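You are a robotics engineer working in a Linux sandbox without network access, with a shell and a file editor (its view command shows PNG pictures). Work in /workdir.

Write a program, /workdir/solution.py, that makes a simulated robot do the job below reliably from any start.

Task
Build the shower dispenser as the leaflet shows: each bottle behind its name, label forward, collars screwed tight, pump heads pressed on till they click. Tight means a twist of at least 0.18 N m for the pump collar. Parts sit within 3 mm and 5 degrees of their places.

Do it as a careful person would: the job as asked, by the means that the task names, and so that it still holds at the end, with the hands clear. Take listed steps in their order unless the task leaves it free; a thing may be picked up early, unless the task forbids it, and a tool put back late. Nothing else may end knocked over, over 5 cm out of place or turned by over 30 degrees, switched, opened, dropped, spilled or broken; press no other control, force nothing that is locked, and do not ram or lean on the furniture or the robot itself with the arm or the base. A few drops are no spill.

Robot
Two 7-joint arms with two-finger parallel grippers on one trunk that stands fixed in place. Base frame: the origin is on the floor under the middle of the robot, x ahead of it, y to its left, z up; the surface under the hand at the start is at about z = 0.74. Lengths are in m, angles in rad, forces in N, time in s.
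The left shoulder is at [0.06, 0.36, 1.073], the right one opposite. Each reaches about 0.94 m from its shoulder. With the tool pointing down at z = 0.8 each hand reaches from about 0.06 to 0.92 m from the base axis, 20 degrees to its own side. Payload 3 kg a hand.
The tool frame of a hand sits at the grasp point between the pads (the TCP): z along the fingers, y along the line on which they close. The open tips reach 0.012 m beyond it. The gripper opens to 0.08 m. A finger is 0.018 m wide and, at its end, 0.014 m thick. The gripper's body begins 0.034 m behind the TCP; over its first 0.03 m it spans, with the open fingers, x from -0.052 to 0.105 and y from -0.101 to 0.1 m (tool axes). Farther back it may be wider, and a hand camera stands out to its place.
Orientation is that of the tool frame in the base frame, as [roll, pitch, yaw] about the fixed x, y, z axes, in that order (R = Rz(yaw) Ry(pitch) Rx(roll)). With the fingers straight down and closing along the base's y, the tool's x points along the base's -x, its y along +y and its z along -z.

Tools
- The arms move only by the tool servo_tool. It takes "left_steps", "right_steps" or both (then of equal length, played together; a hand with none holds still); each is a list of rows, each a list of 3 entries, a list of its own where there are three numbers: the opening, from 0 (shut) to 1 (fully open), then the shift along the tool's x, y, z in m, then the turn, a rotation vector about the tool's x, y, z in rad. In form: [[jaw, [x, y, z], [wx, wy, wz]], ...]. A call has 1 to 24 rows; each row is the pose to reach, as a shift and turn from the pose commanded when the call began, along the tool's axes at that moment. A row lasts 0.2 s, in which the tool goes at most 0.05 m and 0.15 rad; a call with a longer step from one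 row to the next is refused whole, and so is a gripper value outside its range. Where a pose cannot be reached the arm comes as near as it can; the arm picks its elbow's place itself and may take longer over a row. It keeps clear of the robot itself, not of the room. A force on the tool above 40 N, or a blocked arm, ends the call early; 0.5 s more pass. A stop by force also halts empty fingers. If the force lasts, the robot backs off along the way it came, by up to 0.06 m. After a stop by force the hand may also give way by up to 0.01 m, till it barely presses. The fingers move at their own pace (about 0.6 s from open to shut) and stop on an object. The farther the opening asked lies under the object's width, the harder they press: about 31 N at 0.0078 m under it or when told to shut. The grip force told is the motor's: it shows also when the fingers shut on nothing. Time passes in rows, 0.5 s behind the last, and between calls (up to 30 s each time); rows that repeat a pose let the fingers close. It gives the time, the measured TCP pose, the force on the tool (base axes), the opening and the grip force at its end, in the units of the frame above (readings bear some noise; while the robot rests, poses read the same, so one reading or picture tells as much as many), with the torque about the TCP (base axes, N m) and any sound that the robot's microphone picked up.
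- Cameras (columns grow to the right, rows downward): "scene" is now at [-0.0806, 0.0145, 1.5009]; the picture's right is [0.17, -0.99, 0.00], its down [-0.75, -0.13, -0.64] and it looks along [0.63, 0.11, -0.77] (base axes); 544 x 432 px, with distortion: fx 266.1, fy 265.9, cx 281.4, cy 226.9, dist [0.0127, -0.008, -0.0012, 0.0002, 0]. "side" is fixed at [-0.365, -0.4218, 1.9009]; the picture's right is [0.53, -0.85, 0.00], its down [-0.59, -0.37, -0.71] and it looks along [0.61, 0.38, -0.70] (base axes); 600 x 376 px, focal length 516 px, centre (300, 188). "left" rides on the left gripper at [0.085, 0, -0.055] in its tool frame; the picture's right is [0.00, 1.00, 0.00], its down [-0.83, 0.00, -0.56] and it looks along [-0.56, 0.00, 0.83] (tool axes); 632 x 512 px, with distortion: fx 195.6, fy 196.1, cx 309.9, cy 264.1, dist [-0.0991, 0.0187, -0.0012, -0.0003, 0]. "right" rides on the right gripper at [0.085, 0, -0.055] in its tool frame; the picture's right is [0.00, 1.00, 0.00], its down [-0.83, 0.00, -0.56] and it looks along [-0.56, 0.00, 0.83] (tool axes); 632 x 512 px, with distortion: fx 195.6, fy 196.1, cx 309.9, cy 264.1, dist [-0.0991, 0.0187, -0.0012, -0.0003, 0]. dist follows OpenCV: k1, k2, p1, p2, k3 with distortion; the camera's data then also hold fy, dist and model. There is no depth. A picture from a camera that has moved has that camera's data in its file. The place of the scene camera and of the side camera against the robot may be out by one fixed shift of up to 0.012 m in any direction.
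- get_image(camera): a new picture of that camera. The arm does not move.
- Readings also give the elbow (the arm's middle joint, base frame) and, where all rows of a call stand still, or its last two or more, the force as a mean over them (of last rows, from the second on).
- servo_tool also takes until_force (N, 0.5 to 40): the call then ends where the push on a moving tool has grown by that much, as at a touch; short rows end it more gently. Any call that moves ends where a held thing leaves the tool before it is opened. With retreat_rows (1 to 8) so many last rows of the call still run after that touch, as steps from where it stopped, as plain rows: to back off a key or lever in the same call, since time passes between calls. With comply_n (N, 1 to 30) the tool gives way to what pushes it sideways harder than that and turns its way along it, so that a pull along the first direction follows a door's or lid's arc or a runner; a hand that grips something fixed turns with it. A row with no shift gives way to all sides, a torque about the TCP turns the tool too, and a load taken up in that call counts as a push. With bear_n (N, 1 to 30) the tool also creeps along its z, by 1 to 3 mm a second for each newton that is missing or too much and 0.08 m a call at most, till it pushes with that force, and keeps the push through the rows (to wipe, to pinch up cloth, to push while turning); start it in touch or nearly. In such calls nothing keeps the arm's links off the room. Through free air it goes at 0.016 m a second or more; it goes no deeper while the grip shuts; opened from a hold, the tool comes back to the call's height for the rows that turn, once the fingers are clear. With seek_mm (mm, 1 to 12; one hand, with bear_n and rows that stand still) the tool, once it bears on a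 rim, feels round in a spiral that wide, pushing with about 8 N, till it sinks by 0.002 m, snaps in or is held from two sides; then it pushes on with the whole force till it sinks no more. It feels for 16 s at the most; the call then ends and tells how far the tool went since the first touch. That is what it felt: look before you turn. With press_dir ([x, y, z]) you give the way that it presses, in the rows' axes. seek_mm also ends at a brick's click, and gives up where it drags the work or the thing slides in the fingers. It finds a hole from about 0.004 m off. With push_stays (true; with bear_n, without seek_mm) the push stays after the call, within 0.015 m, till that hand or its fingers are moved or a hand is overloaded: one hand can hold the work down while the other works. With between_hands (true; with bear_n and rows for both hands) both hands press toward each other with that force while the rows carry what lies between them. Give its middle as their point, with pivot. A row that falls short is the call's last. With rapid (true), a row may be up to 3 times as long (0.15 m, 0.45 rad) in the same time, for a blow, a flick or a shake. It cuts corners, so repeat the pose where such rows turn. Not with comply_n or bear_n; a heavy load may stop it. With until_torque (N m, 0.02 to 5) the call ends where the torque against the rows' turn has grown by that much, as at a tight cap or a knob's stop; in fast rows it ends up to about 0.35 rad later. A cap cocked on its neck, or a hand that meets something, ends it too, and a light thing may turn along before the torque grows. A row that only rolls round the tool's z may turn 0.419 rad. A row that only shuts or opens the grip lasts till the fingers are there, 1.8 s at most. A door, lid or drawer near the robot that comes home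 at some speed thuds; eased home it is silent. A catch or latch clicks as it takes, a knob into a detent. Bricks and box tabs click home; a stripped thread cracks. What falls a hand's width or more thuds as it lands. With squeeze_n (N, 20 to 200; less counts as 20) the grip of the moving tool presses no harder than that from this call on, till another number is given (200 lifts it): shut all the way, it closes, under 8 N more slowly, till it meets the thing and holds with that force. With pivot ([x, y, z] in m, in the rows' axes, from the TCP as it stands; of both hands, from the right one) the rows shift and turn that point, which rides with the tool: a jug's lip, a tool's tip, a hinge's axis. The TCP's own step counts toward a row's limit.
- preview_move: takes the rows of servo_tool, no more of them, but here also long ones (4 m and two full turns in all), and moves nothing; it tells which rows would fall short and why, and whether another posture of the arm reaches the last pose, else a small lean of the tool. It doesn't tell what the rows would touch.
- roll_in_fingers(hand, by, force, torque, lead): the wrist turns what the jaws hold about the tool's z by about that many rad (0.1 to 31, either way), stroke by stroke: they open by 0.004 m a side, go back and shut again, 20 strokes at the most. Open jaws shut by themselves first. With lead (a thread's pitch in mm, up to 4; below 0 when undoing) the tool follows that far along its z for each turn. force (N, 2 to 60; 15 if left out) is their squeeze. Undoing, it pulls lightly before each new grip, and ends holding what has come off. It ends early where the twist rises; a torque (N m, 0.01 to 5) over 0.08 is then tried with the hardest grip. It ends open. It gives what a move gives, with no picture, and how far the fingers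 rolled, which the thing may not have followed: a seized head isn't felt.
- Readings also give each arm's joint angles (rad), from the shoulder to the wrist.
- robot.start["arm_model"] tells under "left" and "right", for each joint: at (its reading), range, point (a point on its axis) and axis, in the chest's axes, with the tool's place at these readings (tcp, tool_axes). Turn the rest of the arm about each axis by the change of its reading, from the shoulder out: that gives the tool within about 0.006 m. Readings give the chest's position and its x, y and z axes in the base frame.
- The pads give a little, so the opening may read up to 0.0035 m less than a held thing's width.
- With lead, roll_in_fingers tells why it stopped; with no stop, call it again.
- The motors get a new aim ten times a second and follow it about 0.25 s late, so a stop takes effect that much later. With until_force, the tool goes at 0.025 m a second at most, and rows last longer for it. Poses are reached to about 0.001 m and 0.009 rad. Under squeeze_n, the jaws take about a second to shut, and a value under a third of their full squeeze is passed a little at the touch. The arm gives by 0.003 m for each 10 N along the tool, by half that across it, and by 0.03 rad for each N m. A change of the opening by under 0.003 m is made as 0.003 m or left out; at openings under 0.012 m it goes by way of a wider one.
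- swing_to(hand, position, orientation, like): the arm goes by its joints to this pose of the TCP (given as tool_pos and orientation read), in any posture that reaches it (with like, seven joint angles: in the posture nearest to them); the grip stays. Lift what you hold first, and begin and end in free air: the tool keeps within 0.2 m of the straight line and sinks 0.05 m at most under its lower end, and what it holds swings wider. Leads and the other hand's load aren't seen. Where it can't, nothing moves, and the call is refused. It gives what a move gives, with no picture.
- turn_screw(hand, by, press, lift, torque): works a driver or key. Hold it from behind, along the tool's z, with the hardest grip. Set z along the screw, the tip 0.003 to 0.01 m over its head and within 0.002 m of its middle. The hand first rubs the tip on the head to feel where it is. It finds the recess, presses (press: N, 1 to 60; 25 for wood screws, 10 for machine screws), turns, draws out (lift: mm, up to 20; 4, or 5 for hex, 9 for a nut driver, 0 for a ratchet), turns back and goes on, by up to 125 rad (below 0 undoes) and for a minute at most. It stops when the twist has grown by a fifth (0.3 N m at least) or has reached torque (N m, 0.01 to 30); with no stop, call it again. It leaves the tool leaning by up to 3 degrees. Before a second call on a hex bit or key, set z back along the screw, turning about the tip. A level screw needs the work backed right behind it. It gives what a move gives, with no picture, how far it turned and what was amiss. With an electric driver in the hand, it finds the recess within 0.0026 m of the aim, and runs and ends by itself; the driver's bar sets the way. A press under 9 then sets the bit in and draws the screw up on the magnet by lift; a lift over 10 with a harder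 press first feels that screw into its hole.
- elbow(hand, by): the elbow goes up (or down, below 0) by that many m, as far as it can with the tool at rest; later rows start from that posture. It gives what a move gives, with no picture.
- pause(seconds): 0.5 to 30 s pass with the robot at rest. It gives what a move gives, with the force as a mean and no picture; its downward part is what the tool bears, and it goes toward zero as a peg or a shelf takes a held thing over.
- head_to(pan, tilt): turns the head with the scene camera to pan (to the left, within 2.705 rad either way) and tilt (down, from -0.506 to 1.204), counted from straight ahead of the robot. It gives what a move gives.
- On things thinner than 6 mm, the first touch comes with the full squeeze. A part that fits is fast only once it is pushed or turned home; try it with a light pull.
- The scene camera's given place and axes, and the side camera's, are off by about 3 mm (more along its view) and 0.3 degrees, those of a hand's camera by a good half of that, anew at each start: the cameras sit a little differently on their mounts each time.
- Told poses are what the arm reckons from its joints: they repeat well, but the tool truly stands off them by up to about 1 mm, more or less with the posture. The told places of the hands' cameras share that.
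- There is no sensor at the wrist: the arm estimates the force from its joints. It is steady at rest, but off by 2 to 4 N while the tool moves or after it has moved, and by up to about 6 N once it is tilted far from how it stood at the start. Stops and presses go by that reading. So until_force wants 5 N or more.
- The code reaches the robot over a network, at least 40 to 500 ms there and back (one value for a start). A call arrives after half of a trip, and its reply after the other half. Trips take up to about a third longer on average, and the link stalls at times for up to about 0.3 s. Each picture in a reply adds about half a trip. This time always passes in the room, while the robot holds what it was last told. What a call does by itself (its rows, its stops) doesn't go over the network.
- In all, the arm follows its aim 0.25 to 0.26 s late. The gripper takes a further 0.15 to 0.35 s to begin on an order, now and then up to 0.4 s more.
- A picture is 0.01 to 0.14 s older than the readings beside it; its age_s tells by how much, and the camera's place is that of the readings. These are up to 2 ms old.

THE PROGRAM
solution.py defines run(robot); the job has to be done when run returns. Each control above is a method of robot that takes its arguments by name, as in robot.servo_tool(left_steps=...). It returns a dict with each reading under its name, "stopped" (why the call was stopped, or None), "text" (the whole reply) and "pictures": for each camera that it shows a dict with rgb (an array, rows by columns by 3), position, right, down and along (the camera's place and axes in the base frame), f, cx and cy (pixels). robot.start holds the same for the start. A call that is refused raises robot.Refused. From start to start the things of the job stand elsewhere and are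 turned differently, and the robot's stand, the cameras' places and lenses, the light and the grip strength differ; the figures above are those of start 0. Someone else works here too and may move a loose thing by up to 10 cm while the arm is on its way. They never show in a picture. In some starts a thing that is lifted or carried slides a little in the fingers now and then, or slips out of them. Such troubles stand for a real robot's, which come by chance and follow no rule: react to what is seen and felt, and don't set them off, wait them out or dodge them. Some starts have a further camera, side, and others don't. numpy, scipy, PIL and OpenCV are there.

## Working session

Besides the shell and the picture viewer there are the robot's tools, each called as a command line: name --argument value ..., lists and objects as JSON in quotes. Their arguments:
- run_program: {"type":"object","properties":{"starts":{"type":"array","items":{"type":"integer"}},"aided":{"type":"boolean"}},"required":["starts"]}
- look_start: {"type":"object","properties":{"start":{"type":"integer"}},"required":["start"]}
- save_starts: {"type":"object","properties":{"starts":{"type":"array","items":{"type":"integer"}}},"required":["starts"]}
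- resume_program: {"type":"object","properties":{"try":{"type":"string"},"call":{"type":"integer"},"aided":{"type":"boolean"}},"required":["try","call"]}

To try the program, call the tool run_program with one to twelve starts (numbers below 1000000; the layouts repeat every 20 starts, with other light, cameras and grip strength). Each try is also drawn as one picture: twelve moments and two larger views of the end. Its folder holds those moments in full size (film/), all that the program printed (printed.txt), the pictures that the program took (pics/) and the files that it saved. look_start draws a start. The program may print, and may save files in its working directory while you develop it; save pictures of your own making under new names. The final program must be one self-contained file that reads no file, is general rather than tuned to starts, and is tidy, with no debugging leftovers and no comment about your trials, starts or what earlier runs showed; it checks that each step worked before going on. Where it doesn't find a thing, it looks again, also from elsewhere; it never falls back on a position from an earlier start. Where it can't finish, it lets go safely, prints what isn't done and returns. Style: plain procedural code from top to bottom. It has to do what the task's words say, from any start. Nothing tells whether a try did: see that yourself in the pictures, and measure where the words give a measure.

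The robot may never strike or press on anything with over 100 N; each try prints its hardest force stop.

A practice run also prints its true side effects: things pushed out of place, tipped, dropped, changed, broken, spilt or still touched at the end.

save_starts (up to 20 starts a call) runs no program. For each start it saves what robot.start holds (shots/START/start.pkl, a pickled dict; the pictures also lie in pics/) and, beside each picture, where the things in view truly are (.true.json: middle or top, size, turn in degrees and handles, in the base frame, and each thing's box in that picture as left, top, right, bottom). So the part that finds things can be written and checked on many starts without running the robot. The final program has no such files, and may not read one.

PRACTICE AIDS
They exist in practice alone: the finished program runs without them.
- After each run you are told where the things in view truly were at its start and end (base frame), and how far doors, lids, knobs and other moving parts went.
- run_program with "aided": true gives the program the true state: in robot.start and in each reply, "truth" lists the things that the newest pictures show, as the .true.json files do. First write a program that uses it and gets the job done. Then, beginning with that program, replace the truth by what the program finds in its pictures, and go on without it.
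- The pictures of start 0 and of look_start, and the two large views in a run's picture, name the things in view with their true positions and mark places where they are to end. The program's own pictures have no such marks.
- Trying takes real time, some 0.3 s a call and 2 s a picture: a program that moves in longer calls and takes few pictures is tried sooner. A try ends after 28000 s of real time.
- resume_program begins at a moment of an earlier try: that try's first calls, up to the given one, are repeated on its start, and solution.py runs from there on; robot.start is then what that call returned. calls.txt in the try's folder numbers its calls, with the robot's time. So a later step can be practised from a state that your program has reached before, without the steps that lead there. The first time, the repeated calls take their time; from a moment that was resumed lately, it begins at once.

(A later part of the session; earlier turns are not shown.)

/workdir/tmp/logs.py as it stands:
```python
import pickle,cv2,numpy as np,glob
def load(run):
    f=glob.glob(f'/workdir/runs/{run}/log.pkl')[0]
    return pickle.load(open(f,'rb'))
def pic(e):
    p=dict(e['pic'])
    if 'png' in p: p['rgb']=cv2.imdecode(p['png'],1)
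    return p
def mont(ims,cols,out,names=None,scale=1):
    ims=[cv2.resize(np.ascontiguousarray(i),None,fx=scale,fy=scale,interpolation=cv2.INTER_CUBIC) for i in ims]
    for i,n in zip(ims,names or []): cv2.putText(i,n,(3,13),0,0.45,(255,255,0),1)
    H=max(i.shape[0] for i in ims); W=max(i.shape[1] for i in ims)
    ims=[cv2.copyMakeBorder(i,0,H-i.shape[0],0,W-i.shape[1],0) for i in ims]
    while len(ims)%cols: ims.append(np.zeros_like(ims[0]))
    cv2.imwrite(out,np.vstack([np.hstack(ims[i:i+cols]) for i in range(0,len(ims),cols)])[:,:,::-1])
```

```bash
cd /workdir; cat runs/014_start1/log.txt | cut -c1-200
```

```text
   3 #4  kit (array([612.5, 147.1, 751.7]), np.float64(0.0))
  19 #15  calibrated right 0.68 [610.2 150.2 751.8]
  36 #26  calibrated left 0.59 [610.3 149.2 751.6]
  36 #26  locate bottle ['(-40.1 250.5 0.2 y0 l0.1)', '(60.2 180.3 0.1 y0 l0.2)', '(60.0 290.6 0.0 y1 l0.2)']
  36 #26  locate bar ['(-140.1 0.2 7.6 y0 l0.0)']
  36 #26  locate pump ['(59.9 -240.1 4.1 y-0 l0.0)', '(59.9 -180.0 4.2 y-0 l0.1)', '(59.8 -300.1 4.1 y-0 l0.0)']
  36 #26  locate collar ['(-30.3 -307.2 0.0 y-0 l0.0)', '(-30.3 -241.1 0.0 y-0 l0.0)', '(-30.1 -175.2 -0.1 y-0 l0.1)']
  36 #26  locate head ['(-121.3 -320.1 -0.0 y-5 l0.0)', '(-115.4 -241.1 0.0 y0 l0.0)', '(-115.3 -175.2 -0.0 y-0 l0.0)']
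  36 #26  found bar (-140.1 0.2 7.6 y0 l0.0) None 0.0 err [ 0.2 -0.6 -0.7] y0 true tilt 0
  36 #26  found bottle (-40.1 250.5 0.2 y0 l0.1) 0.45 0.8 err [ 0.2 -0.2 -0.2] y0 true tilt 0
  36 #26  found pump (59.9 -240.1 4.1 y-0 l0.0) None 0.0 err [ 0.2 -0.9 -0.2] y0 true tilt 0
  36 #26  found collar (-30.3 -307.2 0.0 y-0 l0.0) None 0.0 err [-0.  -1.  -0.4] y0 true tilt 0
  36 #26  found head (-121.3 -320.1 -0.0 y-5 l0.0) None 0.0 err [ 0.5 -1.1 -0.4] y0 true tilt 0
  36 #26  found bottle (60.2 180.3 0.1 y0 l0.2) 0.1 2.1 err [ 0.5 -0.5 -0.3] y0 true tilt 0
  36 #26  found pump (59.9 -180.0 4.2 y-0 l0.1) None 0.0 err [ 0.3 -0.8 -0.2] y0 true tilt 0
  36 #26  found collar (-30.3 -241.1 0.0 y-0 l0.0) None 0.0 err [-0.  -0.9 -0.3] y-0 true tilt 0
  36 #26  found head (-115.4 -241.1 0.0 y0 l0.0) None 0.0 err [ 0.4 -0.9 -0.3] y0 true tilt 0
  36 #26  found bottle (60.0 290.6 0.0 y1 l0.2) -0.34 1.6 err [ 0.2 -0.2 -0.3] y1 true tilt 0
  36 #26  found pump (59.8 -300.1 4.1 y-0 l0.0) None 0.0 err [ 0.2 -0.8 -0.3] y0 true tilt 0
  36 #26  found collar (-30.1 -175.2 -0.1 y-0 l0.1) None 0.0 err [ 0.2 -0.9 -0.4] y0 true tilt 0
  36 #26  found head (-115.3 -175.2 -0.0 y-0 l0.0) None 0.0 err [ 0.5 -1.  -0.4] y-0 true tilt 0
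  36 #26  == install bottle 0 (60.0 290.6 0.0 y1 l0.2)
  36 #26  pick left cost 0.1 tilt 0 yaw -45 open 50 (-0.0 -68.0 7.0 y-0 l0.0)
  63 #29  hover (60.5 289.5 -0.0 y4 l0.1) err [ 0.8 -1.3 -0.4] y4 true tilt 0
  69 #33  picked open 25.4 23.6
  76 #38  held change [ 0.2 -0.1  0.3] [ 0.1  0.  -4. ] err [ 1.7 -1.1 -0.4] y-0 true tilt 0
  79 #41  held change [-0.2  0.1  0.1] [-0.   0.  -0.1] err [ 1.2 -0.9  0.2] y-0 true tilt 0
  82 #44  held change [-0.3  0.1  0.1] [ 0.1  0.1 -0.3] err [ 1.  -0.6 -0.7] y-1 true tilt 0
  85 #46  lowered dz -4.0 [0.2, 1.8, 7.0]
  90 #50  seen (0.2 -68.2 6.9 y0 l0.1) err [ 0.5 -1.  -0.5] y-1 true tilt 0
  90 #50  INSTALLED bottle (0.2 -68.2 6.9 y0 l0.1) err [ 0.5 -1.  -0.5] y-1 true tilt 0 cpu 28
  90 #50  == install bottle 1 (60.2 180.3 0.1 y0 l0.2)
  90 #50  pick left cost 0.1 tilt 0 yaw -35 open 50 (-0.0 -0.0 7.0 y-0 l0.0)
  94 #53  hover (60.5 179.9 0.1 y-0 l0.2) err [ 0.8 -0.8 -0.3] y-0 true tilt 0
 100 #57  picked open 25.9 24.2
 100 #58  STOP stopped in row 6 (left hand): the held thing left the tool; the commanded pose is now the measured one
 102 #58  TROUBLE stopped in row 6 (left hand): the held thing left the tool; the commanded pose is now the measured one
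 103 #59  LOSE bottle
 111 #66  locate bottle ['(60.4 180.8 0.0 y6 l0.1)']
 111 #66  pick left cost 0.1 tilt 0 yaw -40 open 50 (-0.0 -0.0 7.0 y-0 l0.0)
 116 #69  hover (60.3 180.4 0.0 y6 l0.0) err [ 0.5 -1.4 -0.4] y-0 true tilt 0
 122 #73  picked open 25.6 24.4
 128 #78  held change [0.1 0.  0.1] [ 0.  -0.  -0.2] err [ 1.3 -0.8  0.4] y0 true tilt 0
 132 #81  held change [ 0.1 -0.2 -0. ] [-0.1 -0.  -0.5] err [ 0.4 -1.7  0.2] y-0 true tilt 0
 135 #83  lowered dz 0.1 [-0.6, 2.1, 1.2]
 139 #87  seen (0.3 0.1 7.1 y0 l0.1) err [ 0.6 -0.7 -0.2] y-1 true tilt 0
 139 #87  INSTALLED bottle (0.3 0.1 7.1 y0 l0.1) err [ 0.6 -0.7 -0.2] y-1 true tilt 0 cpu 30
 139 #87  == install bottle 2 (-40.1 250.5 0.2 y0 l0.1)
 139 #87  pick left cost 0.1 tilt 0 yaw -45 open 50 (0.0 68.0 7.0 y-0 l0.0)
 143 #90  hover (-39.9 250.2 0.1 y-1 l0.1) err [ 0.4 -0.6 -0.2] y-1 true tilt 0
 148 #94  picked open 25.2 24.0
 155 #99  held change [ 0.7 -0.4  0. ] [-0.1 -0.3 -0.3] err [ 1.3 -0.9  0. ] y-1 true tilt 0
 158 #102  held change [-0.  -0.6 -0.2] [-0.2  0.2  0.5] err [ 0.9 -1.1  0.1] y-0 true tilt 0
 161 #104  lowered dz 0.4 [1.3, 1.2, 2.1]
 165 #108  seen (-0.4 67.1 6.5 y2 l0.4) err [ 0.9 -2.7 -0.9] y2 true tilt 0
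 165 #108  INSTALLED bottle (-0.4 67.1 6.5 y2 l0.4) err [ 0.9 -2.7 -0.9] y2 true tilt 0 cpu 31
 165 #108  == install bar 1 (-140.1 0.2 7.6 y0 l0.0)
 165 #108  pick right cost 2.5 tilt 0 yaw 90 open 64 (0.0 0.0 102.0 y-0 l0.0)
 174 #114  hover (-140.0 0.2 7.6 y-0 l0.1) err [ 0.2 -0.5 -0.8] y-0 true tilt 0
 180 #118  picked open 39.7 24.1
 187 #124  held change [0.  0.5 0.4] [-0.3 -0.   0.1] err [-0.4 -0.7 -0.4] y-0 true tilt 0
 189 #127  held change [-0.   0.3  0.1] [ 0.3 -0.   0.1] err [0.4 0.1 0.1] y0 true tilt 0
 193 #129  lowered dz 0.1 [-3.0, 0.4, -0.2]
 196 #133  seen (0.1 0.5 102.3 y-0 l0.8) err [ 0.4 -0.3 -0.1] y-0 true tilt 0
 196 #133  INSTALLED bar (0.1 0.5 102.3 y-0 l0.8) err [ 0.4 -0.3 -0.1] y-0 true tilt 0 cpu 32
 196 #133  == install pump 2 (59.9 -180.0 4.2 y-0 l0.1)
 196 #133  pick right cost 1.1 tilt 10 yaw 55 open 36 (0.0 68.0 47.0 y-0 l0.0)
 201 #137  hover (60.1 -179.8 4.2 y-0 l0.1) err [ 0.4 -0.5 -0.2] y0 true tilt 0
 207 #141  picked open 11.2 24.9
 214 #146  held change [-0.1  0.4  0. ] [ 0.1  0.1 -0. ] err [ 0.5 -0.5  0.5] y0 true tilt 0
 214 #146  seat (-0.5 69.0 47.0 y-0 l0.0) base err [-0.2 -1.  -0.9] y1 true tilt 0
 216 #149  held change [ 0.1  0.  -0. ] [-0. -0.  0.] err [ 0.2 -0.2 -0.5] y0 true tilt 0
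 216 #149  seat (-0.6 69.0 47.0 y-0 l0.0) base err [-0.3 -0.9 -0.9] y-0 true tilt 0
 221 #151  lowered dz -4.0 [-1.8, -1.2, 5.6]
 225 #155  seen (-1.0 69.2 47.0 y-0 l0.0) err [ 0.3 -0.5 -0.3] y0 true tilt 0
 225 #155  INSTALLED pump (-1.0 69.2 47.0 y-0 l0.0) err [ 0.3 -0.5 -0.3] y0 true tilt 0 cpu 33
 225 #155  == install pump 1 (59.9 -240.1 4.1 y-0 l0.0)
 225 #155  pick right cost 0.5 tilt 0 yaw 65 open 36 (0.0 -0.0 47.0 y-0 l0.0)
 230 #159  hover (60.0 -239.9 4.1 y0 l0.0) err [ 0.3 -0.6 -0.2] y0 true tilt 0
 235 #163  picked open 11.0 23.6
 243 #168  held change [-0.1  0.5  0.1] [ 0.1  0.2 -0. ] err [-0.4 -0.4 -0.3] y0 true tilt 0
 243 #168  seat (-0.3 0.5 47.0 y-0 l0.0) base err [-0.4 -0.1 -0.2] y-1 true tilt 0
 245 #171  held change [ 0.  -0.1  0. ] [-0.1  0.  -0. ] err [ 0.2 -0.5  0.1] y0 true tilt 0
 245 #171  seat (-0.1 0.4 47.0 y-0 l0.0) base err [ 0.  -0.2 -0.2] y-1 true tilt 0
 250 #173  lowered dz 0.2 [0.6, 1.6, 2.1]
 254 #177  seen (-0.4 0.3 46.9 y-0 l0.1) err [-0.1 -0.4 -0.5] y0 true tilt 0
 254 #177  INSTALLED pump (-0.4 0.3 46.9 y-0 l0.1) err [-0.1 -0.4 -0.5] y0 true tilt 0 cpu 34
 254 #177  == install pump 0 (59.8 -300.1 4.1 y-0 l0.0)
 254 #177  pick right cost 0.2 tilt 0 yaw 60 open 36 (0.0 -68.0 47.0 y-0 l0.0)
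 258 #181  hover (60.1 -299.9 4.1 y0 l0.0) err [ 0.4 -0.7 -0.3] y0 true tilt 0
 264 #185  picked open 11.2 23.9
 271 #190  held change [-0.7  0.6  0. ] [ 0.3  0.5 -0. ] err [0.5 0.5 0.1] y0 true tilt 0
 271 #190  seat (-0.4 -67.6 47.0 y-0 l0.0) base err [-0.1 -0.2 -0.5] y-2 true tilt 0
 273 #193  held change [ 0.  -0.1 -0. ] [-0.1 -0.  -0. ] err [ 0.2  0.4 -0.3] y0 true tilt 1
 273 #193  seat (-0.6 -67.6 47.0 y-0 l0.0) base err [-1.   0.1 -0.5] y-1 true tilt 0
 279 #195  lowered dz 2.4 [-2.5, 0.4, 1.7]
 282 #199  seen (-0.5 -68.2 47.1 y0 l0.0) err [-0.2 -1.  -0.2] y-3 true tilt 0
 282 #199  INSTALLED pump (-0.5 -68.2 47.1 y0 l0.0) err [-0.2 -1.  -0.2] y-3 true tilt 0 cpu 35
 282 #199  == install collar 2 (-30.3 -307.2 0.0 y-0 l0.0)
 282 #199  pick right cost 2.9 tilt 10 yaw 30 open 50 (0.0 68.0 120.0 y40 l0.0)
 290 #203  hover (-30.6 -306.9 0.0 y0 l0.0) err [-0.3 -0.7 -0.4] y0 true tilt 0
 296 #207  picked open 33.0 24.3
 304 #212  held change [0.3 0.2 0.1] [-0.1  0.1  0. ] err [ 0.2 -1.1 -0.3] y0 true tilt 0
 304 #212  seat (-1.1 69.2 120.0 y40 l0.0) base err [ 0.2 -0.4 -0.3] y0 true tilt 0
 306 #215  held change [ 0.1  0.  -0. ] [ 0. -0. -0.] err [ 0.3 -0.8  0.3] y0 true tilt 0
 306 #215  seat (-1.1 69.3 120.0 y40 l0.0) base err [ 0.2 -0.3 -0.3] y0 true tilt 0
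 310 #217  lowered dz 2.9 [-1.2, -2.1, 2.3]
 313 #221  seen (-1.0 67.8 120.5 y40 l0.0) err [-0.7 -0.9  0.1] y2 true tilt 0
 313 #221  INSTALLED collar (-1.0 67.8 120.5 y40 l0.0) err [-0.7 -0.9  0.1] y2 true tilt 0 cpu 40
 322 #227  seen (-0.7 68.3 120.1 y40 l0.0) err [-0.5 -0.5 -0.2] y2 true tilt 0
 334 #235  stroke 125 squeeze 28 twist 0.060
 345 #242  stroke 125 squeeze 28 twist 0.000
 356 #249  stroke 125 squeeze 28 twist -0.010
 367 #256  stroke 125 squeeze 28 twist -0.010
 379 #263  stroke 125 squeeze 28 twist 0.030
 390 #270  stroke 125 squeeze 28 twist 0.260
 402 #277  stroke 125 squeeze 28 twist 0.470
 404 #280  seen (0.2 68.9 114.1 y40 l0.0) err [ 0.4 -0.8 -0.2] y25 true tilt 0
 404 #280  == install collar 1 (-30.3 -241.1 0.0 y-0 l0.0)
 404 #280  pick right cost 3.1 tilt 5 yaw 25 open 50 (0.0 -0.0 120.0 y-0 l0.0)
 417 #286  hover (-30.3 -241.1 0.0 y-0 l0.1) err [-0.  -0.9 -0.3] y-0 true tilt 0
 423 #290  picked open 32.9 24.0
 431 #295  held change [0.7 0.4 0.4] [ 0.1 -0.  -0. ] err [ 0.4 -0.8 -0.4] y0 true tilt 0
 431 #295  seat (1.0 0.4 120.0 y-0 l0.0) base err [ 0.5 -0.4 -0.5] y0 true tilt 0
 433 #298  held change [0.  0.  0.1] [ 0. -0. -0.] err [ 0.6 -0.5 -0.5] y-0 true tilt 0
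 433 #298  seat (1.3 0.5 120.0 y-0 l0.0) base err [ 0.8 -0.4 -0.5] y0 true tilt 0
 436 #300  lowered dz 2.6 [-1.0, 1.2, 0.6]
 440 #304  seen (-1.2 -0.2 120.2 y0 l0.0) err [ 0.1 -1.  -0.1] y3 true tilt 0
 440 #304  INSTALLED collar (-1.2 -0.2 120.2 y0 l0.0) err [ 0.1 -1.  -0.1] y3 true tilt 0 cpu 44
 446 #308  seen (-0.1 -0.3 120.5 y-0 l0.0) err [ 1.2 -1.   0.1] y3 true tilt 0
 458 #316  stroke 200 squeeze 28 twist 0.080
 472 #324  stroke 200 squeeze 28 twist 0.000
 487 #332  stroke 200 squeeze 28 twist -0.020
 501 #340  stroke 200 squeeze 28 twist 0.100
 516 #348  stroke 200 squeeze 28 twist 0.260
 531 #356  stroke 200 squeeze 28 twist 0.190
 545 #364  stroke 200 squeeze 32 twist 0.230
 548 #367  seen (-0.6 0.4 114.3 y0 l0.0) err [-0.3 -0.3 -0.1] y30 true tilt 0
 548 #367  == install collar 0 (-30.1 -175.2 -0.1 y-0 l0.1)
 548 #367  pick right cost 2.7 tilt 10 yaw 25 open 50 (0.0 -68.0 120.0 y15 l0.0)
 555 #372  hover (-30.5 -175.0 -0.0 y-0 l0.1) err [-0.2 -0.8 -0.4] y-0 true tilt 0
 561 #376  picked open 32.9 23.5
 567 #381  held change [0.6 0.3 0.4] [ 0.1 -0.  -0. ] err [ 0.9 -0.4 -0.9] y-0 true tilt 0
 567 #381  seat (-1.0 -69.0 120.0 y15 l0.0) base err [ 0.2 -0.8 -0.2] y0 true tilt 0
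 569 #384  held change [0.  0.  0.1] [-0.  0.  0.] err [ 0.2 -0.7  0.1] y-0 true tilt 0
 569 #384  seat (-1.0 -69.0 120.0 y15 l0.0) base err [ 0.1 -0.8 -0.2] y0 true tilt 0
 572 #386  lowered dz -4.0 [-2.7, -0.8, 8.9]
 576 #390  seen (-1.4 -68.8 120.2 y15 l0.0) err [-0.1 -1.6 -0.2] y0 true tilt 0
 576 #390  INSTALLED collar (-1.4 -68.8 120.2 y15 l0.0) err [-0.1 -1.6 -0.2] y0 true tilt 0 cpu 46
 582 #394  seen (-0.7 -68.7 120.6 y15 l0.0) err [ 0.6 -1.5  0.2] y0 true tilt 0
 594 #402  stroke 120 squeeze 28 twist -0.010
 605 #409  stroke 120 squeeze 28 twist 0.000
 616 #416  stroke 120 squeeze 28 twist -0.140
 627 #423  stroke 120 squeeze 28 twist -0.050
 638 #430  stroke 120 squeeze 28 twist 0.090
 649 #437  stroke 120 squeeze 28 twist 0.000
 660 #444  stroke 120 squeeze 28 twist 0.360
 672 #451  stroke 120 squeeze 28 twist 0.310
 674 #454  seen (-1.3 -68.4 114.5 y15 l0.1) err [-0.  -1.1  0.1] y17 true tilt 0
 674 #454  == install head 2 (-115.4 -241.1 0.0 y0 l0.0)
 674 #454  pick right cost 3.0 tilt 10 yaw 0 open 36 (0.0 68.0 143.0 y-0 l0.0)
 679 #459  hover (-115.3 -241.0 0.0 y-0 l0.0) err [ 0.6 -0.8 -0.3] y-0 true tilt 0
 685 #463  picked open 20.3 24.2
 693 #468  held change [ 0.7 -0.   0.3] [ 0.  -2.1  1.7] err [ 1.  -0.3  0.7] y1 true tilt 2
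 693 #468  seat (0.5 68.9 143.0 y-0 l0.0) base err [-0.2  0.3 -0.3] y-7 true tilt 0
 695 #471  held change [-0.1  0.   0. ] [0.  0.  0.1] err [ 0.7 -0.1  0.2] y1 true tilt 0
 695 #471  seat (0.5 68.8 143.0 y-0 l0.0) base err [-0.2  0.2 -0.3] y-7 true tilt 0
 698 #473  lowered dz 5.5 [-0.9, 0.9, 0.9]
 698 #474  HEARD snap
 702 #474  pressed True [-4.0, -4.6, 20.2] (0.4 69.1 143.9 y178 l172.2)
 706 #478  seen (0.7 68.0 143.3 y-2 l0.0) err [ 0.5 -0.5 -0. ] y0 true tilt 0
 706 #478  INSTALLED head (0.7 68.0 143.3 y-2 l0.0) err [ 0.5 -0.5 -0. ] y0 true tilt 0 cpu 48
 706 #478  == install head 1 (-115.3 -175.2 -0.0 y-0 l0.0)
 706 #478  pick right cost 1.7 tilt 0 yaw 0 open 36 (0.0 -0.0 143.0 y-0 l0.0)
 712 #482  hover (-115.3 -174.6 0.0 y-0 l0.1) err [ 0.5 -0.3 -0.4] y-0 true tilt 0
 718 #486  picked open 20.4 23.8
 725 #491  held change [-0.1  0.  -0. ] [ 0.  -0.  -0.1] err [ 0.2 -0.9 -0.1] y-0 true tilt 0
 725 #491  seat (-0.6 0.4 143.0 y-0 l0.0) base err [ 0.8 -0.5 -0.5] y-11 true tilt 0
 727 #494  held change [-0.  0. -0.] [0.  0.1 0.5] err [-0.3 -0.2 -0.4] y1 true tilt 0
 727 #494  seat (-0.7 0.5 143.0 y-0 l0.0) base err [ 0.7 -0.4 -0.5] y-11 true tilt 0
 730 #496  lowered dz 6.1 [-1.3, -0.1, 3.6]
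 730 #497  HEARD snap
 734 #497  pressed True [-5.0, -2.6, 18.7] (-1.1 0.1 143.1 y180 l179.9)
 739 #501  seen (-1.0 0.8 143.6 y-0 l0.0) err [-0.2 -0.9  0.2] y-0 true tilt 1
 739 #501  INSTALLED head (-1.0 0.8 143.6 y-0 l0.0) err [-0.2 -0.9  0.2] y-0 true tilt 1 cpu 49
 739 #501  == install head 0 (-121.3 -320.1 -0.0 y-5 l0.0)
 739 #501  pick right cost 3.0 tilt 0 yaw 0 open 36 (-0.0 -68.0 143.0 y-0 l0.0)
 744 #505  hover (-121.3 -319.9 0.0 y-5 l0.1) err [ 0.5 -0.9 -0.4] y-0 true tilt 0
 749 #509  picked open 20.4 23.9
 757 #514  held change [0.8 0.  0.4] [ 0.  -0.1  0.4] err [ 0.8 -0.4 -0.6] y0 true tilt 0
 757 #514  seat (-0.5 -67.9 143.0 y-0 l0.0) base err [-0.4 -0.7 -0.2] y1 true tilt 0
 759 #517  held change [0.  0.  0.1] [ 0.  -0.1  0.1] err [ 1.4 -0.3 -1.1] y0 true tilt 0
 759 #517  seat (-0.7 -67.9 143.0 y-0 l0.0) base err [-0.6 -0.7 -0.2] y1 true tilt 0
 762 #519  lowered dz 4.2 [-1.5, 3.0, -0.7]
 762 #520  HEARD snap
 766 #520  pressed True [-3.8, -1.9, 19.5] (-2.0 -67.4 141.4 y180 l179.6)
 770 #524  seen (-0.6 -67.1 143.5 y1 l0.0) err [0.2 0.1 0.1] y1 true tilt 0
 770 #524  INSTALLED head (-0.6 -67.1 143.5 y1 l0.0) err [0.2 0.1 0.1] y1 true tilt 0 cpu 50
 774 #526  END cpu 50
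```

View /workdir/runs/014_start1/film.png

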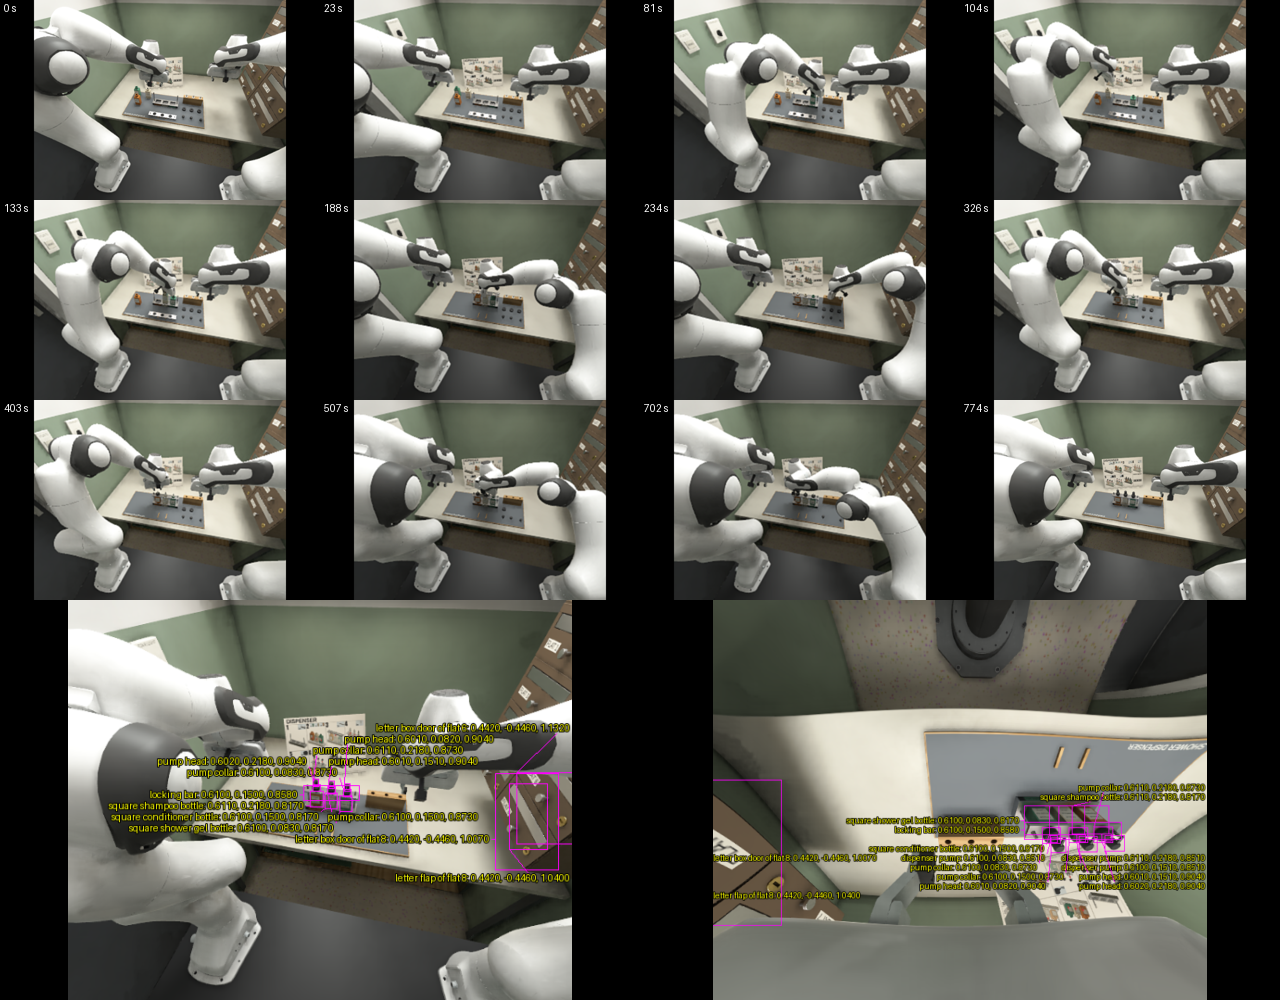

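```bash
cd /workdir; grep -v -E "found|held change|seat \(|hover|picked|locate" runs/014_start2/log.txt | cut -c1-150; cat > tmp/tw.py <<'EOF'
import sys; sys.path.insert(0,'/workdir/tmp')
from logs import *
L=[e for e in load(sys.argv[1]) if 'call' in e]
for i,e in enumerate(L):
    if e['kw'].get('squeeze_n')==200 and L[i-1]['call']=='pause' and L[i-2]['call']=='servo_tool' and i+1<len(L) and L[i+1]['call']=='pause':
        j=i
        while L[j]['kw'].get('squeeze_n',200)==200: j-=1
        h='left' if L[j]['r']['left_grip_force']>5 else 'right'
        seq=L[j-1:i+2]
        print(e['n'],h,'tz',[x['r'][h+'_wrist_torque'][2] for x in seq],'q7',[x['r'][h+'_joint angles'][6] for x in seq[-4:]],'F',L[i-1]['r'][h+'_contact_force'],L[i+1]['r'][h+'_contact_force'],'g',L[i-1]['r'][h+'_grip_force'])
EOF
python3 tmp/tw.py 014_start1
```

```text
   3 #4  kit (array([758.6,  47.1, 749.6]), np.float64(0.08))
  21 #15  calibrated right 0.69 [760.2  49.9 751.8]
  39 #26  calibrated left 0.55 [759.   50.  750.4]
  39 #26  == install bottle 0 (72.7 305.7 -0.0 y93 l0.2)
  39 #26  pick left cost 1.7 tilt 10 yaw -65 open 50 (0.0 -68.0 7.0 y-0 l0.0)
  92 #43  lowered dz 0.1 [0.4, -1.3, 1.5]
  96 #47  seen (-0.5 -68.2 7.3 y0 l0.4) err [-1.4 -0.2 -1.3] y2 true tilt 0
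  96 #47  INSTALLED bottle (-0.5 -68.2 7.3 y0 l0.4) err [-1.4 -0.2 -1.3] y2 true tilt 0 cpu 28
  96 #47  == install bottle 1 (60.4 180.1 0.1 y0 l0.2)
  96 #47  pick left cost 1.0 tilt 0 yaw -45 open 50 (0.0 0.0 7.0 y-0 l0.0)
 123 #64  lowered dz -0.1 [-1.7, -2.2, 0.7]
 127 #68  seen (-0.3 -0.4 7.3 y1 l0.1) err [-1.3 -0.4 -1.2] y-0 true tilt 0
 127 #68  INSTALLED bottle (-0.3 -0.4 7.3 y1 l0.1) err [-1.3 -0.4 -1.2] y-0 true tilt 0 cpu 29
 127 #68  == install bottle 2 (-40.0 250.2 0.2 y-0 l0.0)
 127 #68  pick left cost 0.1 tilt 0 yaw -45 open 50 (0.0 68.0 7.0 y-0 l0.0)
 154 #85  lowered dz 0.1 [-1.3, -0.6, 1.3]
 158 #89  seen (0.5 67.3 6.7 y0 l0.2) err [-0.6 -0.6 -1.9] y-1 true tilt 0
 158 #89  INSTALLED bottle (0.5 67.3 6.7 y0 l0.2) err [-0.6 -0.6 -1.9] y-1 true tilt 0 cpu 30
 158 #89  == install bar 1 (-140.1 0.2 7.8 y-0 l0.1)
 158 #89  pick left cost 2.7 tilt 0 yaw -90 open 64 (0.0 0.0 102.0 y-0 l0.0)
 185 #108  lowered dz 0.4 [-0.5, -0.8, 0.6]
 189 #112  seen (-0.2 0.3 102.4 y0 l0.5) err [-1.2  0.3 -1.1] y0 true tilt 0
 189 #112  INSTALLED bar (-0.2 0.3 102.4 y0 l0.5) err [-1.2  0.3 -1.1] y0 true tilt 0 cpu 31
 189 #112  == install pump 2 (60.0 -180.2 4.1 y-0 l0.1)
 189 #112  pick right cost 2.6 tilt 25 yaw 45 open 36 (0.0 68.0 47.0 y-0 l0.0)
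 223 #132  lowered dz -4.0 [-0.4, -1.8, 6.3]
 228 #136  seen (1.5 68.4 47.3 y0 l0.0) err [ 0.5  0.4 -1.3] y0 true tilt 0
 228 #136  INSTALLED pump (1.5 68.4 47.3 y0 l0.0) err [ 0.5  0.4 -1.3] y0 true tilt 0 cpu 32
 228 #136  == install pump 1 (59.9 -240.2 4.1 y-0 l0.0)
 228 #136  pick right cost 2.2 tilt 15 yaw 50 open 36 (0.0 -0.0 47.0 y-0 l0.0)
 257 #154  lowered dz 0.2 [-1.1, -1.0, 2.4]
 261 #158  seen (-0.2 -1.0 47.0 y0 l0.0) err [-1.2 -0.  -1.5] y0 true tilt 0
 261 #158  INSTALLED pump (-0.2 -1.0 47.0 y0 l0.0) err [-1.2 -0.  -1.5] y0 true tilt 0 cpu 34
 261 #158  == install pump 0 (59.9 -300.2 4.1 y-0 l0.1)
 261 #158  pick right cost 1.3 tilt 5 yaw 45 open 36 (0.0 -68.0 47.0 y-0 l0.0)
 292 #176  lowered dz 0.3 [0.2, -1.9, 0.8]
 296 #180  seen (0.3 -68.9 47.2 y0 l0.0) err [-0.7  0.1 -1.3] y0 true tilt 0
 296 #180  INSTALLED pump (0.3 -68.9 47.2 y0 l0.0) err [-0.7  0.1 -1.3] y0 true tilt 0 cpu 34
 296 #180  == install collar 2 (-21.2 -324.2 0.0 y-0 l0.1)
 296 #180  pick right cost 3.9 tilt 20 yaw 25 open 50 (0.0 68.0 120.0 y15 l0.0)
 311 #184  LOSE collar
 311 #184  TROUBLE a part has been moved
 323 #192  pick right cost 3.8 tilt 20 yaw 30 open 50 (0.0 68.0 120.0 y10 l0.0)
 358 #217  SEEK time: 375.0 left_tool_pos: [0.6104, 0.3296, 1.0526] left_orientation: [3.138, -0.007, 3.14] left_contact_force: [-0.2, -2.7, 0.7] left
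 388 #227  lowered dz 2.9 [-0.6, -3.2, 0.5]
 392 #231  seen (0.3 67.5 121.0 y10 l0.0) err [ 0.2  0.5 -0.5] y-23 true tilt 0
 392 #231  INSTALLED collar (0.3 67.5 121.0 y10 l0.0) err [ 0.2  0.5 -0.5] y-23 true tilt 0 cpu 46
 402 #237  seen (-0.7 67.8 120.5 y10 l0.0) err [-0.7  0.8 -1. ] y-23 true tilt 0
 415 #245  stroke 90 squeeze 28 twist -0.100
 426 #252  stroke 90 squeeze 28 twist 0.020
 436 #259  stroke 90 squeeze 28 twist 0.070
 448 #266  stroke 90 squeeze 28 twist -0.100
 459 #273  stroke 90 squeeze 28 twist -0.090
 471 #280  stroke 90 squeeze 28 twist -0.140
 482 #287  stroke 90 squeeze 28 twist 0.010
 492 #294  stroke 90 squeeze 28 twist -0.200
 503 #301  stroke 90 squeeze 28 twist 0.290
 515 #308  stroke 90 squeeze 28 twist 0.240
 517 #311  seen (-0.2 67.8 113.7 y10 l0.0) err [-1.3 -0.2 -1.8] y-10 true tilt 0
 517 #311  == install collar 1 (-21.3 -234.3 0.0 y-0 l0.1)
 517 #311  pick right cost 5.6 tilt 10 yaw -20 open 50 (0.0 0.0 120.0 y65 l0.0)
 559 #331  lowered dz 2.9 [-0.2, -1.9, 1.2]
 564 #335  seen (-0.6 0.2 120.4 y65 l0.0) err [-1.6 -0.8 -1.1] y-2 true tilt 0
 564 #335  INSTALLED collar (-0.6 0.2 120.4 y65 l0.0) err [-1.6 -0.8 -1.1] y-2 true tilt 0 cpu 55
 573 #341  seen (-0.4 0.7 119.9 y65 l0.0) err [-1.4 -0.3 -1.6] y-2 true tilt 0
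 586 #349  stroke 200 squeeze 28 twist -0.040
 602 #357  stroke 200 squeeze 28 twist 0.020
 617 #365  stroke 200 squeeze 28 twist 0.000
 633 #373  stroke 200 squeeze 28 twist 0.030
 648 #381  stroke 200 squeeze 28 twist 0.190
 664 #389  stroke 200 squeeze 32 twist 0.450
 666 #392  seen (0.3 -0.2 114.0 y65 l0.0) err [-0.7 -0.1 -1.5] y26 true tilt 0
 666 #392  == install collar 0 (-30.2 -175.3 -0.0 y-0 l0.0)
 666 #392  pick right cost 2.5 tilt 10 yaw 25 open 50 (0.0 -68.0 120.0 y15 l0.0)
 701 #412  lowered dz 3.1 [0.1, -2.1, 1.3]
 705 #416  seen (-1.0 -68.1 120.5 y15 l0.0) err [-1.  -1.1 -1.1] y-2 true tilt 0
 705 #416  INSTALLED collar (-1.0 -68.1 120.5 y15 l0.0) err [-1.  -1.1 -1.1] y-2 true tilt 0 cpu 58
 712 #420  seen (0.1 -67.9 120.7 y15 l0.0) err [ 0.1 -0.9 -0.9] y-2 true tilt 0
 724 #428  stroke 120 squeeze 28 twist 0.010
 737 #435  stroke 120 squeeze 28 twist 0.000
 749 #442  stroke 120 squeeze 28 twist 0.000
 761 #449  stroke 120 squeeze 28 twist 0.000
 773 #456  stroke 120 squeeze 28 twist -0.020
 786 #463  stroke 120 squeeze 28 twist -0.040
 798 #470  stroke 120 squeeze 28 twist 0.140
 810 #477  stroke 120 squeeze 32 twist 0.390
 813 #480  seen (-1.6 -67.9 114.5 y15 l0.1) err [-1.6  0.1 -1. ] y20 true tilt 0
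 813 #480  == install head 2 (-115.3 -307.3 0.1 y0 l0.0)
 813 #480  pick right cost 4.4 tilt 25 yaw 0 open 36 (0.0 68.0 143.0 y-0 l0.0)
 825 #488  TROUBLE the head is not between the fingers
 827 #489  pick right cost 4.4 tilt 25 yaw 0 open 36 (0.0 68.0 143.0 y-0 l0.0)
 857 #511  lowered dz 5.3 [1.0, -1.5, 0.8]
 857 #512  HEARD snap
 862 #512  pressed True [1.1, -4.8, 20.8] (-2.4 69.1 144.8 y-178 l146.6)
 867 #516  seen (2.6 69.2 142.9 y2 l0.1) err [1.1 0.  1.4] y1 true tilt 8
 867 #516  INSTALLED head (2.6 69.2 142.9 y2 l0.1) err [1.1 0.  1.4] y1 true tilt 8 cpu 60
 867 #516  == install head 1 (-115.4 -241.0 0.0 y1 l0.0)
 867 #516  pick right cost 3.0 tilt 15 yaw 0 open 36 (0.0 -0.0 143.0 y-0 l0.0)
 894 #534  lowered dz 5.4 [-0.2, -1.9, 0.3]
 894 #535  HEARD snap
 898 #535  pressed True [-2.7, -3.6, 19.8] (-0.2 -0.3 142.9 y-179 l164.8)
 903 #539  seen (-0.4 0.6 143.8 y1 l0.1) err [-0.9 -0.5 -0.8] y0 true tilt 1
 903 #539  INSTALLED head (-0.4 0.6 143.8 y1 l0.1) err [-0.9 -0.5 -0.8] y0 true tilt 1 cpu 61
 903 #539  == install head 0 (-115.3 -175.3 -0.0 y0 l0.0)
 903 #539  pick right cost 2.5 tilt 5 yaw 0 open 36 (0.0 -68.0 143.0 y-0 l0.0)
 928 #557  lowered dz 5.8 [-0.1, -1.0, 0.9]
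 928 #558  HEARD snap
 933 #558  pressed True [-2.9, -2.6, 22.1] (-1.7 -67.5 143.1 y-179 l175.3)
 938 #562  seen (-1.2 -67.5 143.7 y2 l0.0) err [-0.7  0.4 -0.8] y1 true tilt 0
 938 #562  INSTALLED head (-1.2 -67.5 143.7 y2 l0.0) err [-0.7  0.4 -0.8] y1 true tilt 0 cpu 62
 942 #564  END cpu 62
234 left tz [0.04, 0.03, 0.03, 0.14, 0.15, 0.1, 0.09] q7 [-2.246, -2.246, -2.246, -2.246] F [-0.7, 2.6, 1.7] [0.6, 2.1, 0.6] g 23.9
241 left tz [0.17, 0.17, 0.17, 0.06, 0.05, 0.04, 0.05] q7 [-2.246, -2.244, -2.246, -2.246] F [1.9, 1.1, 0.4] [0.1, 1.9, 0.5] g 23.8
248 left tz [0.06, 0.06, 0.05, 0.1, 0.14, 0.15, 0.15] q7 [-2.255, -2.251, -2.251, -2.251] F [0.8, 1.4, 4.0] [1.3, 0.7, 1.8] g 23.7
255 left tz [0.3, 0.3, 0.3, 0.1, 0.09, 0.09, 0.1] q7 [-2.246, -2.248, -2.248, -2.248] F [1.4, 0.4, 4.1] [1.5, 1.9, 0.6] g 23.9
262 left tz [0.17, 0.18, 0.18, 0.24, 0.24, 0.21, 0.21] q7 [-2.25, -2.248, -2.248, -2.248] F [2.1, 3.1, 3.0] [0.7, 4.3, 0.5] g 23.8
269 left tz [0.04, 0.02, 0.01, 0.42, 0.34, 0.09, 0.08] q7 [-2.239, -2.241, -2.239, -2.239] F [1.1, 2.0, 2.0] [-0.6, 2.4, 1.9] g 24.2
276 left tz [0.07, 0.07, 0.08, 0.74, 0.69, 0.23, 0.22] q7 [-2.227, -2.227, -2.225, -2.225] F [2.6, 0.7, 6.2] [1.3, 0.9, 1.3] g 22.0
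315 right tz [0.22, 0.19, 0.19, 0.1, 0.09, 0.01, 0.01] q7 [1.337, 1.333, 1.337, 1.337] F [-1.8, 0.3, 2.4] [-1.2, -0.1, 2.5] g 23.9
323 right tz [0.03, 0.01, 0.01, -0.01, -0.02, -0.02, -0.02] q7 [1.333, 1.332, 1.332, 1.332] F [-0.4, 0.6, 1.1] [-0.5, 0.3, 1.0] g 23.9
331 right tz [0.0, 0.05, 0.04, -0.05, -0.06, -0.04, -0.04] q7 [1.342, 1.339, 1.339, 1.339] F [-1.2, 0.2, 2.9] [-0.9, 0.0, 2.9] g 24.3
339 right tz [0.03, 0.04, 0.04, 0.25, 0.32, 0.23, 0.22] q7 [1.332, 1.335, 1.333, 1.333] F [-3.3, -0.5, 0.8] [-3.9, -1.3, 0.1] g 23.2
347 right tz [0.0, 0.03, 0.01, 0.27, 0.3, 0.03, 0.04] q7 [1.347, 1.347, 1.353, 1.351] F [-7.7, 7.9, 5.4] [-3.0, 3.1, 0.5] g 23.9
355 right tz [0.03, 0.01, 0.0, 0.41, 0.37, 0.18, 0.18] q7 [1.33, 1.33, 1.337, 1.339] F [-0.2, 1.2, -0.5] [0.3, 0.3, -0.1] g 24.0
363 right tz [0.01, 0.04, 0.03, 0.06, 0.01, -0.22, -0.22] q7 [1.332, 1.332, 1.332, 1.332] F [-1.5, -1.5, 0.4] [-1.7, -0.2, 0.4] g 23.9
401 right tz [0.28, 0.28, 0.27, 0.0, -0.03, -0.02, -0.02] q7 [0.18, 0.178, 0.182, 0.182] F [0.6, 3.4, 3.1] [-0.2, 0.1, 1.3] g 23.9
408 right tz [0.13, 0.09, 0.09, -0.04, -0.04, -0.04, -0.04] q7 [0.176, 0.175, 0.175, 0.175] F [-0.7, 0.3, 0.5] [-0.4, -0.1, 0.4] g 23.8
415 right tz [0.09, -0.01, -0.01, -0.1, -0.03, 0.1, 0.11] q7 [0.183, 0.18, 0.18, 0.18] F [-2.3, -0.8, 1.3] [-2.9, -1.2, -1.0] g 24.1
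422 right tz [-0.1, -0.08, -0.08, 0.01, 0.04, 0.1, 0.09] q7 [0.176, 0.175, 0.175, 0.175] F [-2.7, 2.9, 3.2] [-2.0, 1.9, 1.0] g 24.1
429 right tz [-0.05, -0.09, -0.1, -0.02, -0.05, -0.14, -0.14] q7 [0.183, 0.183, 0.183, 0.183] F [-3.3, 0.4, 0.6] [-2.9, -0.1, 0.1] g 24.0
436 right tz [-0.03, 0.0, 0.0, 0.07, 0.08, 0.08, 0.08] q7 [0.175, 0.175, 0.175, 0.175] F [-1.1, -0.1, 1.5] [-1.0, -0.1, 1.4] g 23.7
443 right tz [-0.02, -0.01, -0.02, 0.5, 0.42, 0.06, 0.06] q7 [0.175, 0.175, 0.185, 0.185] F [-2.9, 1.1, -1.8] [-1.8, 0.7, -1.4] g 24.0
450 right tz [-0.11, 0.02, 0.02, 0.49, 0.42, 0.1, 0.11] q7 [0.166, 0.164, 0.185, 0.185] F [-2.3, 0.5, -1.0] [-2.0, -1.6, 0.1] g 23.8
```

```bash
cd /workdir; awk '$1>=296 && $1<=392' runs/014_start2/log.txt | cut -c1-170; awk '$1>=813 && $1<=867' runs/014_start2/log.txt | cut -c1-170; cat > tmp/q.py <<'EOF'
from h import *
L=load('014_start2')
for e in L:
    if 'pic' in e and e['time']>810:
        print(e['n'],e['tag'],[(t['centre'],t['yaw'],t['tilt'],t['foot_top_z']) for t in e['truth'] if t['name']=='pump head' and t['centre'][2]>0.8 and t['centre'][1]>0.1], [(t['centre'],t['tilt']) for t in e['truth'] if t['name']=='dispenser pump' and t['centre'][1]>0.1])
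for e in L:
    if 'call' in e and 'seek_mm' in e['kw']: print({k:v for k,v in e['r'].items() if not k.startswith(('left','chest'))})
EOF
cd tmp; python3 q.py
```

```text
 296 #180  seen (0.3 -68.9 47.2 y0 l0.0) err [-0.7  0.1 -1.3] y0 true tilt 0
 296 #180  INSTALLED pump (0.3 -68.9 47.2 y0 l0.0) err [-0.7  0.1 -1.3] y0 true tilt 0 cpu 34
 296 #180  == install collar 2 (-21.2 -324.2 0.0 y-0 l0.1)
 296 #180  pick right cost 3.9 tilt 20 yaw 25 open 50 (0.0 68.0 120.0 y15 l0.0)
 311 #184  LOSE collar
 311 #184  TROUBLE a part has been moved
 323 #192  locate collar ['(-72.2 -298.8 -0.0 y-0 l0.0)']
 323 #192  pick right cost 3.8 tilt 20 yaw 30 open 50 (0.0 68.0 120.0 y10 l0.0)
 328 #196  hover (-71.8 -298.9 0.0 y-0 l0.1) err [-0.7  0.1 -1.5] y-24 true tilt 0
 335 #200  picked open 32.6 36.9
 344 #205  held change [0.2 0.1 0.3] [ 0.  0. -0.] err [ 0.2  0.3 -0.9] y-23 true tilt 0
 344 #205  seat (2.1 68.7 120.0 y10 l0.0) base err [ 1.   0.6 -1.2] y0 true tilt 0
 347 #208  held change [-0.1 -0.   0.1] [0. 0. 0.] err [ 0.2  0.7 -0.4] y-24 true tilt 0
 347 #208  seat (2.4 69.0 120.0 y10 l0.0) base err [ 1.4  0.8 -1.2] y0 true tilt 0
 354 #214  held change [-0.   0.   0.1] [-0.2  0.4 -0. ] err [-0.2  0.5 -0.2] y-23 true tilt 1
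 354 #214  seat (2.2 69.2 120.0 y10 l0.0) base err [ 0.1  0.9 -1.2] y0 true tilt 0
 358 #217  SEEK time: 375.0 left_tool_pos: [0.6104, 0.3296, 1.0526] left_orientation: [3.138, -0.007, 3.14] left_contact_force: [-0.2, -2.7, 0.7] left_mean force: [-1.44,
 380 #222  held change [-0.2 -0.1 -0.6] [-6.6 11.7 -0.1] err [0.8 0.8 1.3] y-22 true tilt 10
 380 #222  seat (3.3 70.8 120.0 y10 l0.0) base err [ 1.3  0.4 -1.1] y1 true tilt 0
 383 #225  held change [-0.1 -0.1 -0. ] [0. 0. 0.] err [ 1.9  1.8 -0.2] y-22 true tilt 4
 383 #225  seat (3.9 71.0 120.0 y10 l0.0) base err [ 2.   0.7 -1.1] y1 true tilt 0
 388 #227  lowered dz 2.9 [-0.6, -3.2, 0.5]
 392 #231  seen (0.3 67.5 121.0 y10 l0.0) err [ 0.2  0.5 -0.5] y-23 true tilt 0
 392 #231  INSTALLED collar (0.3 67.5 121.0 y10 l0.0) err [ 0.2  0.5 -0.5] y-23 true tilt 0 cpu 46
 813 #480  seen (-1.6 -67.9 114.5 y15 l0.1) err [-1.6  0.1 -1. ] y20 true tilt 0
 813 #480  == install head 2 (-115.3 -307.3 0.1 y0 l0.0)
 813 #480  pick right cost 4.4 tilt 25 yaw 0 open 36 (0.0 68.0 143.0 y-0 l0.0)
 820 #485  hover (-113.1 -306.6 0.1 y-1 l0.1) err [ 1.6  0.3 -1.4] y-1 true tilt 0
 825 #488  TROUBLE the head is not between the fingers
 827 #489  pick right cost 4.4 tilt 25 yaw 0 open 36 (0.0 68.0 143.0 y-0 l0.0)
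 832 #494  hover (-113.5 -306.8 0.1 y0 l0.1) err [ 1.1  0.1 -1.4] y0 true tilt 0
 839 #498  picked open 20.2 37.2
 848 #503  held change [-0.2  0.  -0.1] [-0.1  8.  -1.4] err [ 0.6  0.8 -2. ] y-1 true tilt 0
 848 #503  seat (3.6 70.7 143.0 y-0 l0.0) base err [ 2.6  2.3 -1.1] y6 true tilt 0
 851 #506  held change [-0.1 -0.  -0. ] [ 0.   0.  -0.1] err [1.2 0.8 2.4] y-1 true tilt 8
 851 #506  seat (2.3 68.9 143.0 y-0 l0.0) base err [ 1.3  0.4 -1.1] y6 true tilt 0
 854 #509  held change [-0.1 -0.   0. ] [0.  0.  0.1] err [ 1.  -0.1  1.6] y-1 true tilt 8
 854 #509  seat (1.7 68.8 143.0 y-0 l0.0) base err [ 0.7  0.4 -1.2] y6 true tilt 0
 857 #511  lowered dz 5.3 [1.0, -1.5, 0.8]
 857 #512  HEARD snap
 862 #512  pressed True [1.1, -4.8, 20.8] (-2.4 69.1 144.8 y-178 l146.6)
 867 #516  seen (2.6 69.2 142.9 y2 l0.1) err [1.1 0.  1.4] y1 true tilt 8
 867 #516  INSTALLED head (2.6 69.2 142.9 y2 l0.1) err [1.1 0.  1.4] y1 true tilt 8 cpu 60
 867 #516  == install head 1 (-115.4 -241.0 0.0 y1 l0.0)
 867 #516  pick right cost 3.0 tilt 15 yaw 0 open 36 (0.0 -0.0 143.0 y-0 l0.0)
480 build/look [] [([0.76, 0.118, 0.851], 0)]
485 outer/look [] [([0.76, 0.118, 0.851], 0)]
488 outer/look [] [([0.76, 0.118, 0.851], 0)]
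494 outer/look [] [([0.76, 0.118, 0.851], 0)]
497 outer/look [] [([0.76, 0.118, 0.851], 0)]
503 lower/look [([0.747, 0.116, 0.929], -90.0, 0, [0.92, 0.938])] [([0.76, 0.118, 0.851], 0)]
506 lower/look [([0.753, 0.12, 0.926], -89.0, 8, [0.914, 0.938])] [([0.76, 0.118, 0.851], 0)]
509 lower/look [([0.752, 0.119, 0.918], -89.0, 8, [0.907, 0.93])] [([0.76, 0.118, 0.851], 0)]
516 outer/look [([0.752, 0.119, 0.904], -89.0, 8, [0.892, 0.915])] [([0.761, 0.119, 0.851], 0)]
520 outer/look [([0.752, 0.119, 0.904], -89.0, 8, [0.892, 0.915])] [([0.761, 0.119, 0.851], 0)]
523 outer/look [([0.752, 0.119, 0.904], -89.0, 8, [0.892, 0.915])] [([0.761, 0.119, 0.851], 0)]
529 lower/look [([0.752, 0.119, 0.904], -89.0, 8, [0.892, 0.915])] [([0.761, 0.119, 0.851], 0)]
532 lower/look [([0.752, 0.119, 0.904], -89.0, 8, [0.892, 0.915])] [([0.761, 0.119, 0.851], 0)]
539 outer/look [([0.752, 0.119, 0.904], -89.0, 7, [0.892, 0.915])] [([0.761, 0.119, 0.851], 0)]
543 outer/look [([0.752, 0.119, 0.904], -89.0, 7, [0.892, 0.915])] [([0.761, 0.119, 0.851], 0)]
546 outer/look [([0.752, 0.119, 0.904], -89.0, 7, [0.892, 0.915])] [([0.761, 0.119, 0.851], 0)]
552 lower/look [([0.752, 0.119, 0.904], -89.0, 7, [0.893, 0.915])] [([0.761, 0.119, 0.851], 0)]
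555 lower/look [([0.752, 0.119, 0.904], -89.0, 7, [0.893, 0.915])] [([0.761, 0.119, 0.851], 0)]
562 outer/look [([0.752, 0.119, 0.904], -89.0, 6, [0.893, 0.915])] [([0.761, 0.119, 0.851], 0)]
{'stopped': None, 'time': 375.0, 'right_tool_pos': [0.7622, 0.1196, 0.8996], 'right_orientation': [-3.135, 0.36, -2.444], 'right_contact_force': [-3.3, -1.2, 8.5], 'right_mean force': [-0.76, -2.07, 8.32], 'right_wrist_torque': [0.12, 0.09, 0.03], 'right_opening': 0.0326, 'right_grip_force': 36.7, 'right_joint angles': [0.466, 1.061, 0.229, 0.983, -0.222, 0.759, -0.021], 'right_elbow': [0.3331, -0.2018, 1.1571], "right joints allow a turn about the tool's z of": [2.269, -3.84], 'the right tool went since the first touch': [0.0013, 0.0016, 0.0002], 'head pan, tilt': [0.03, 0.742]}
```

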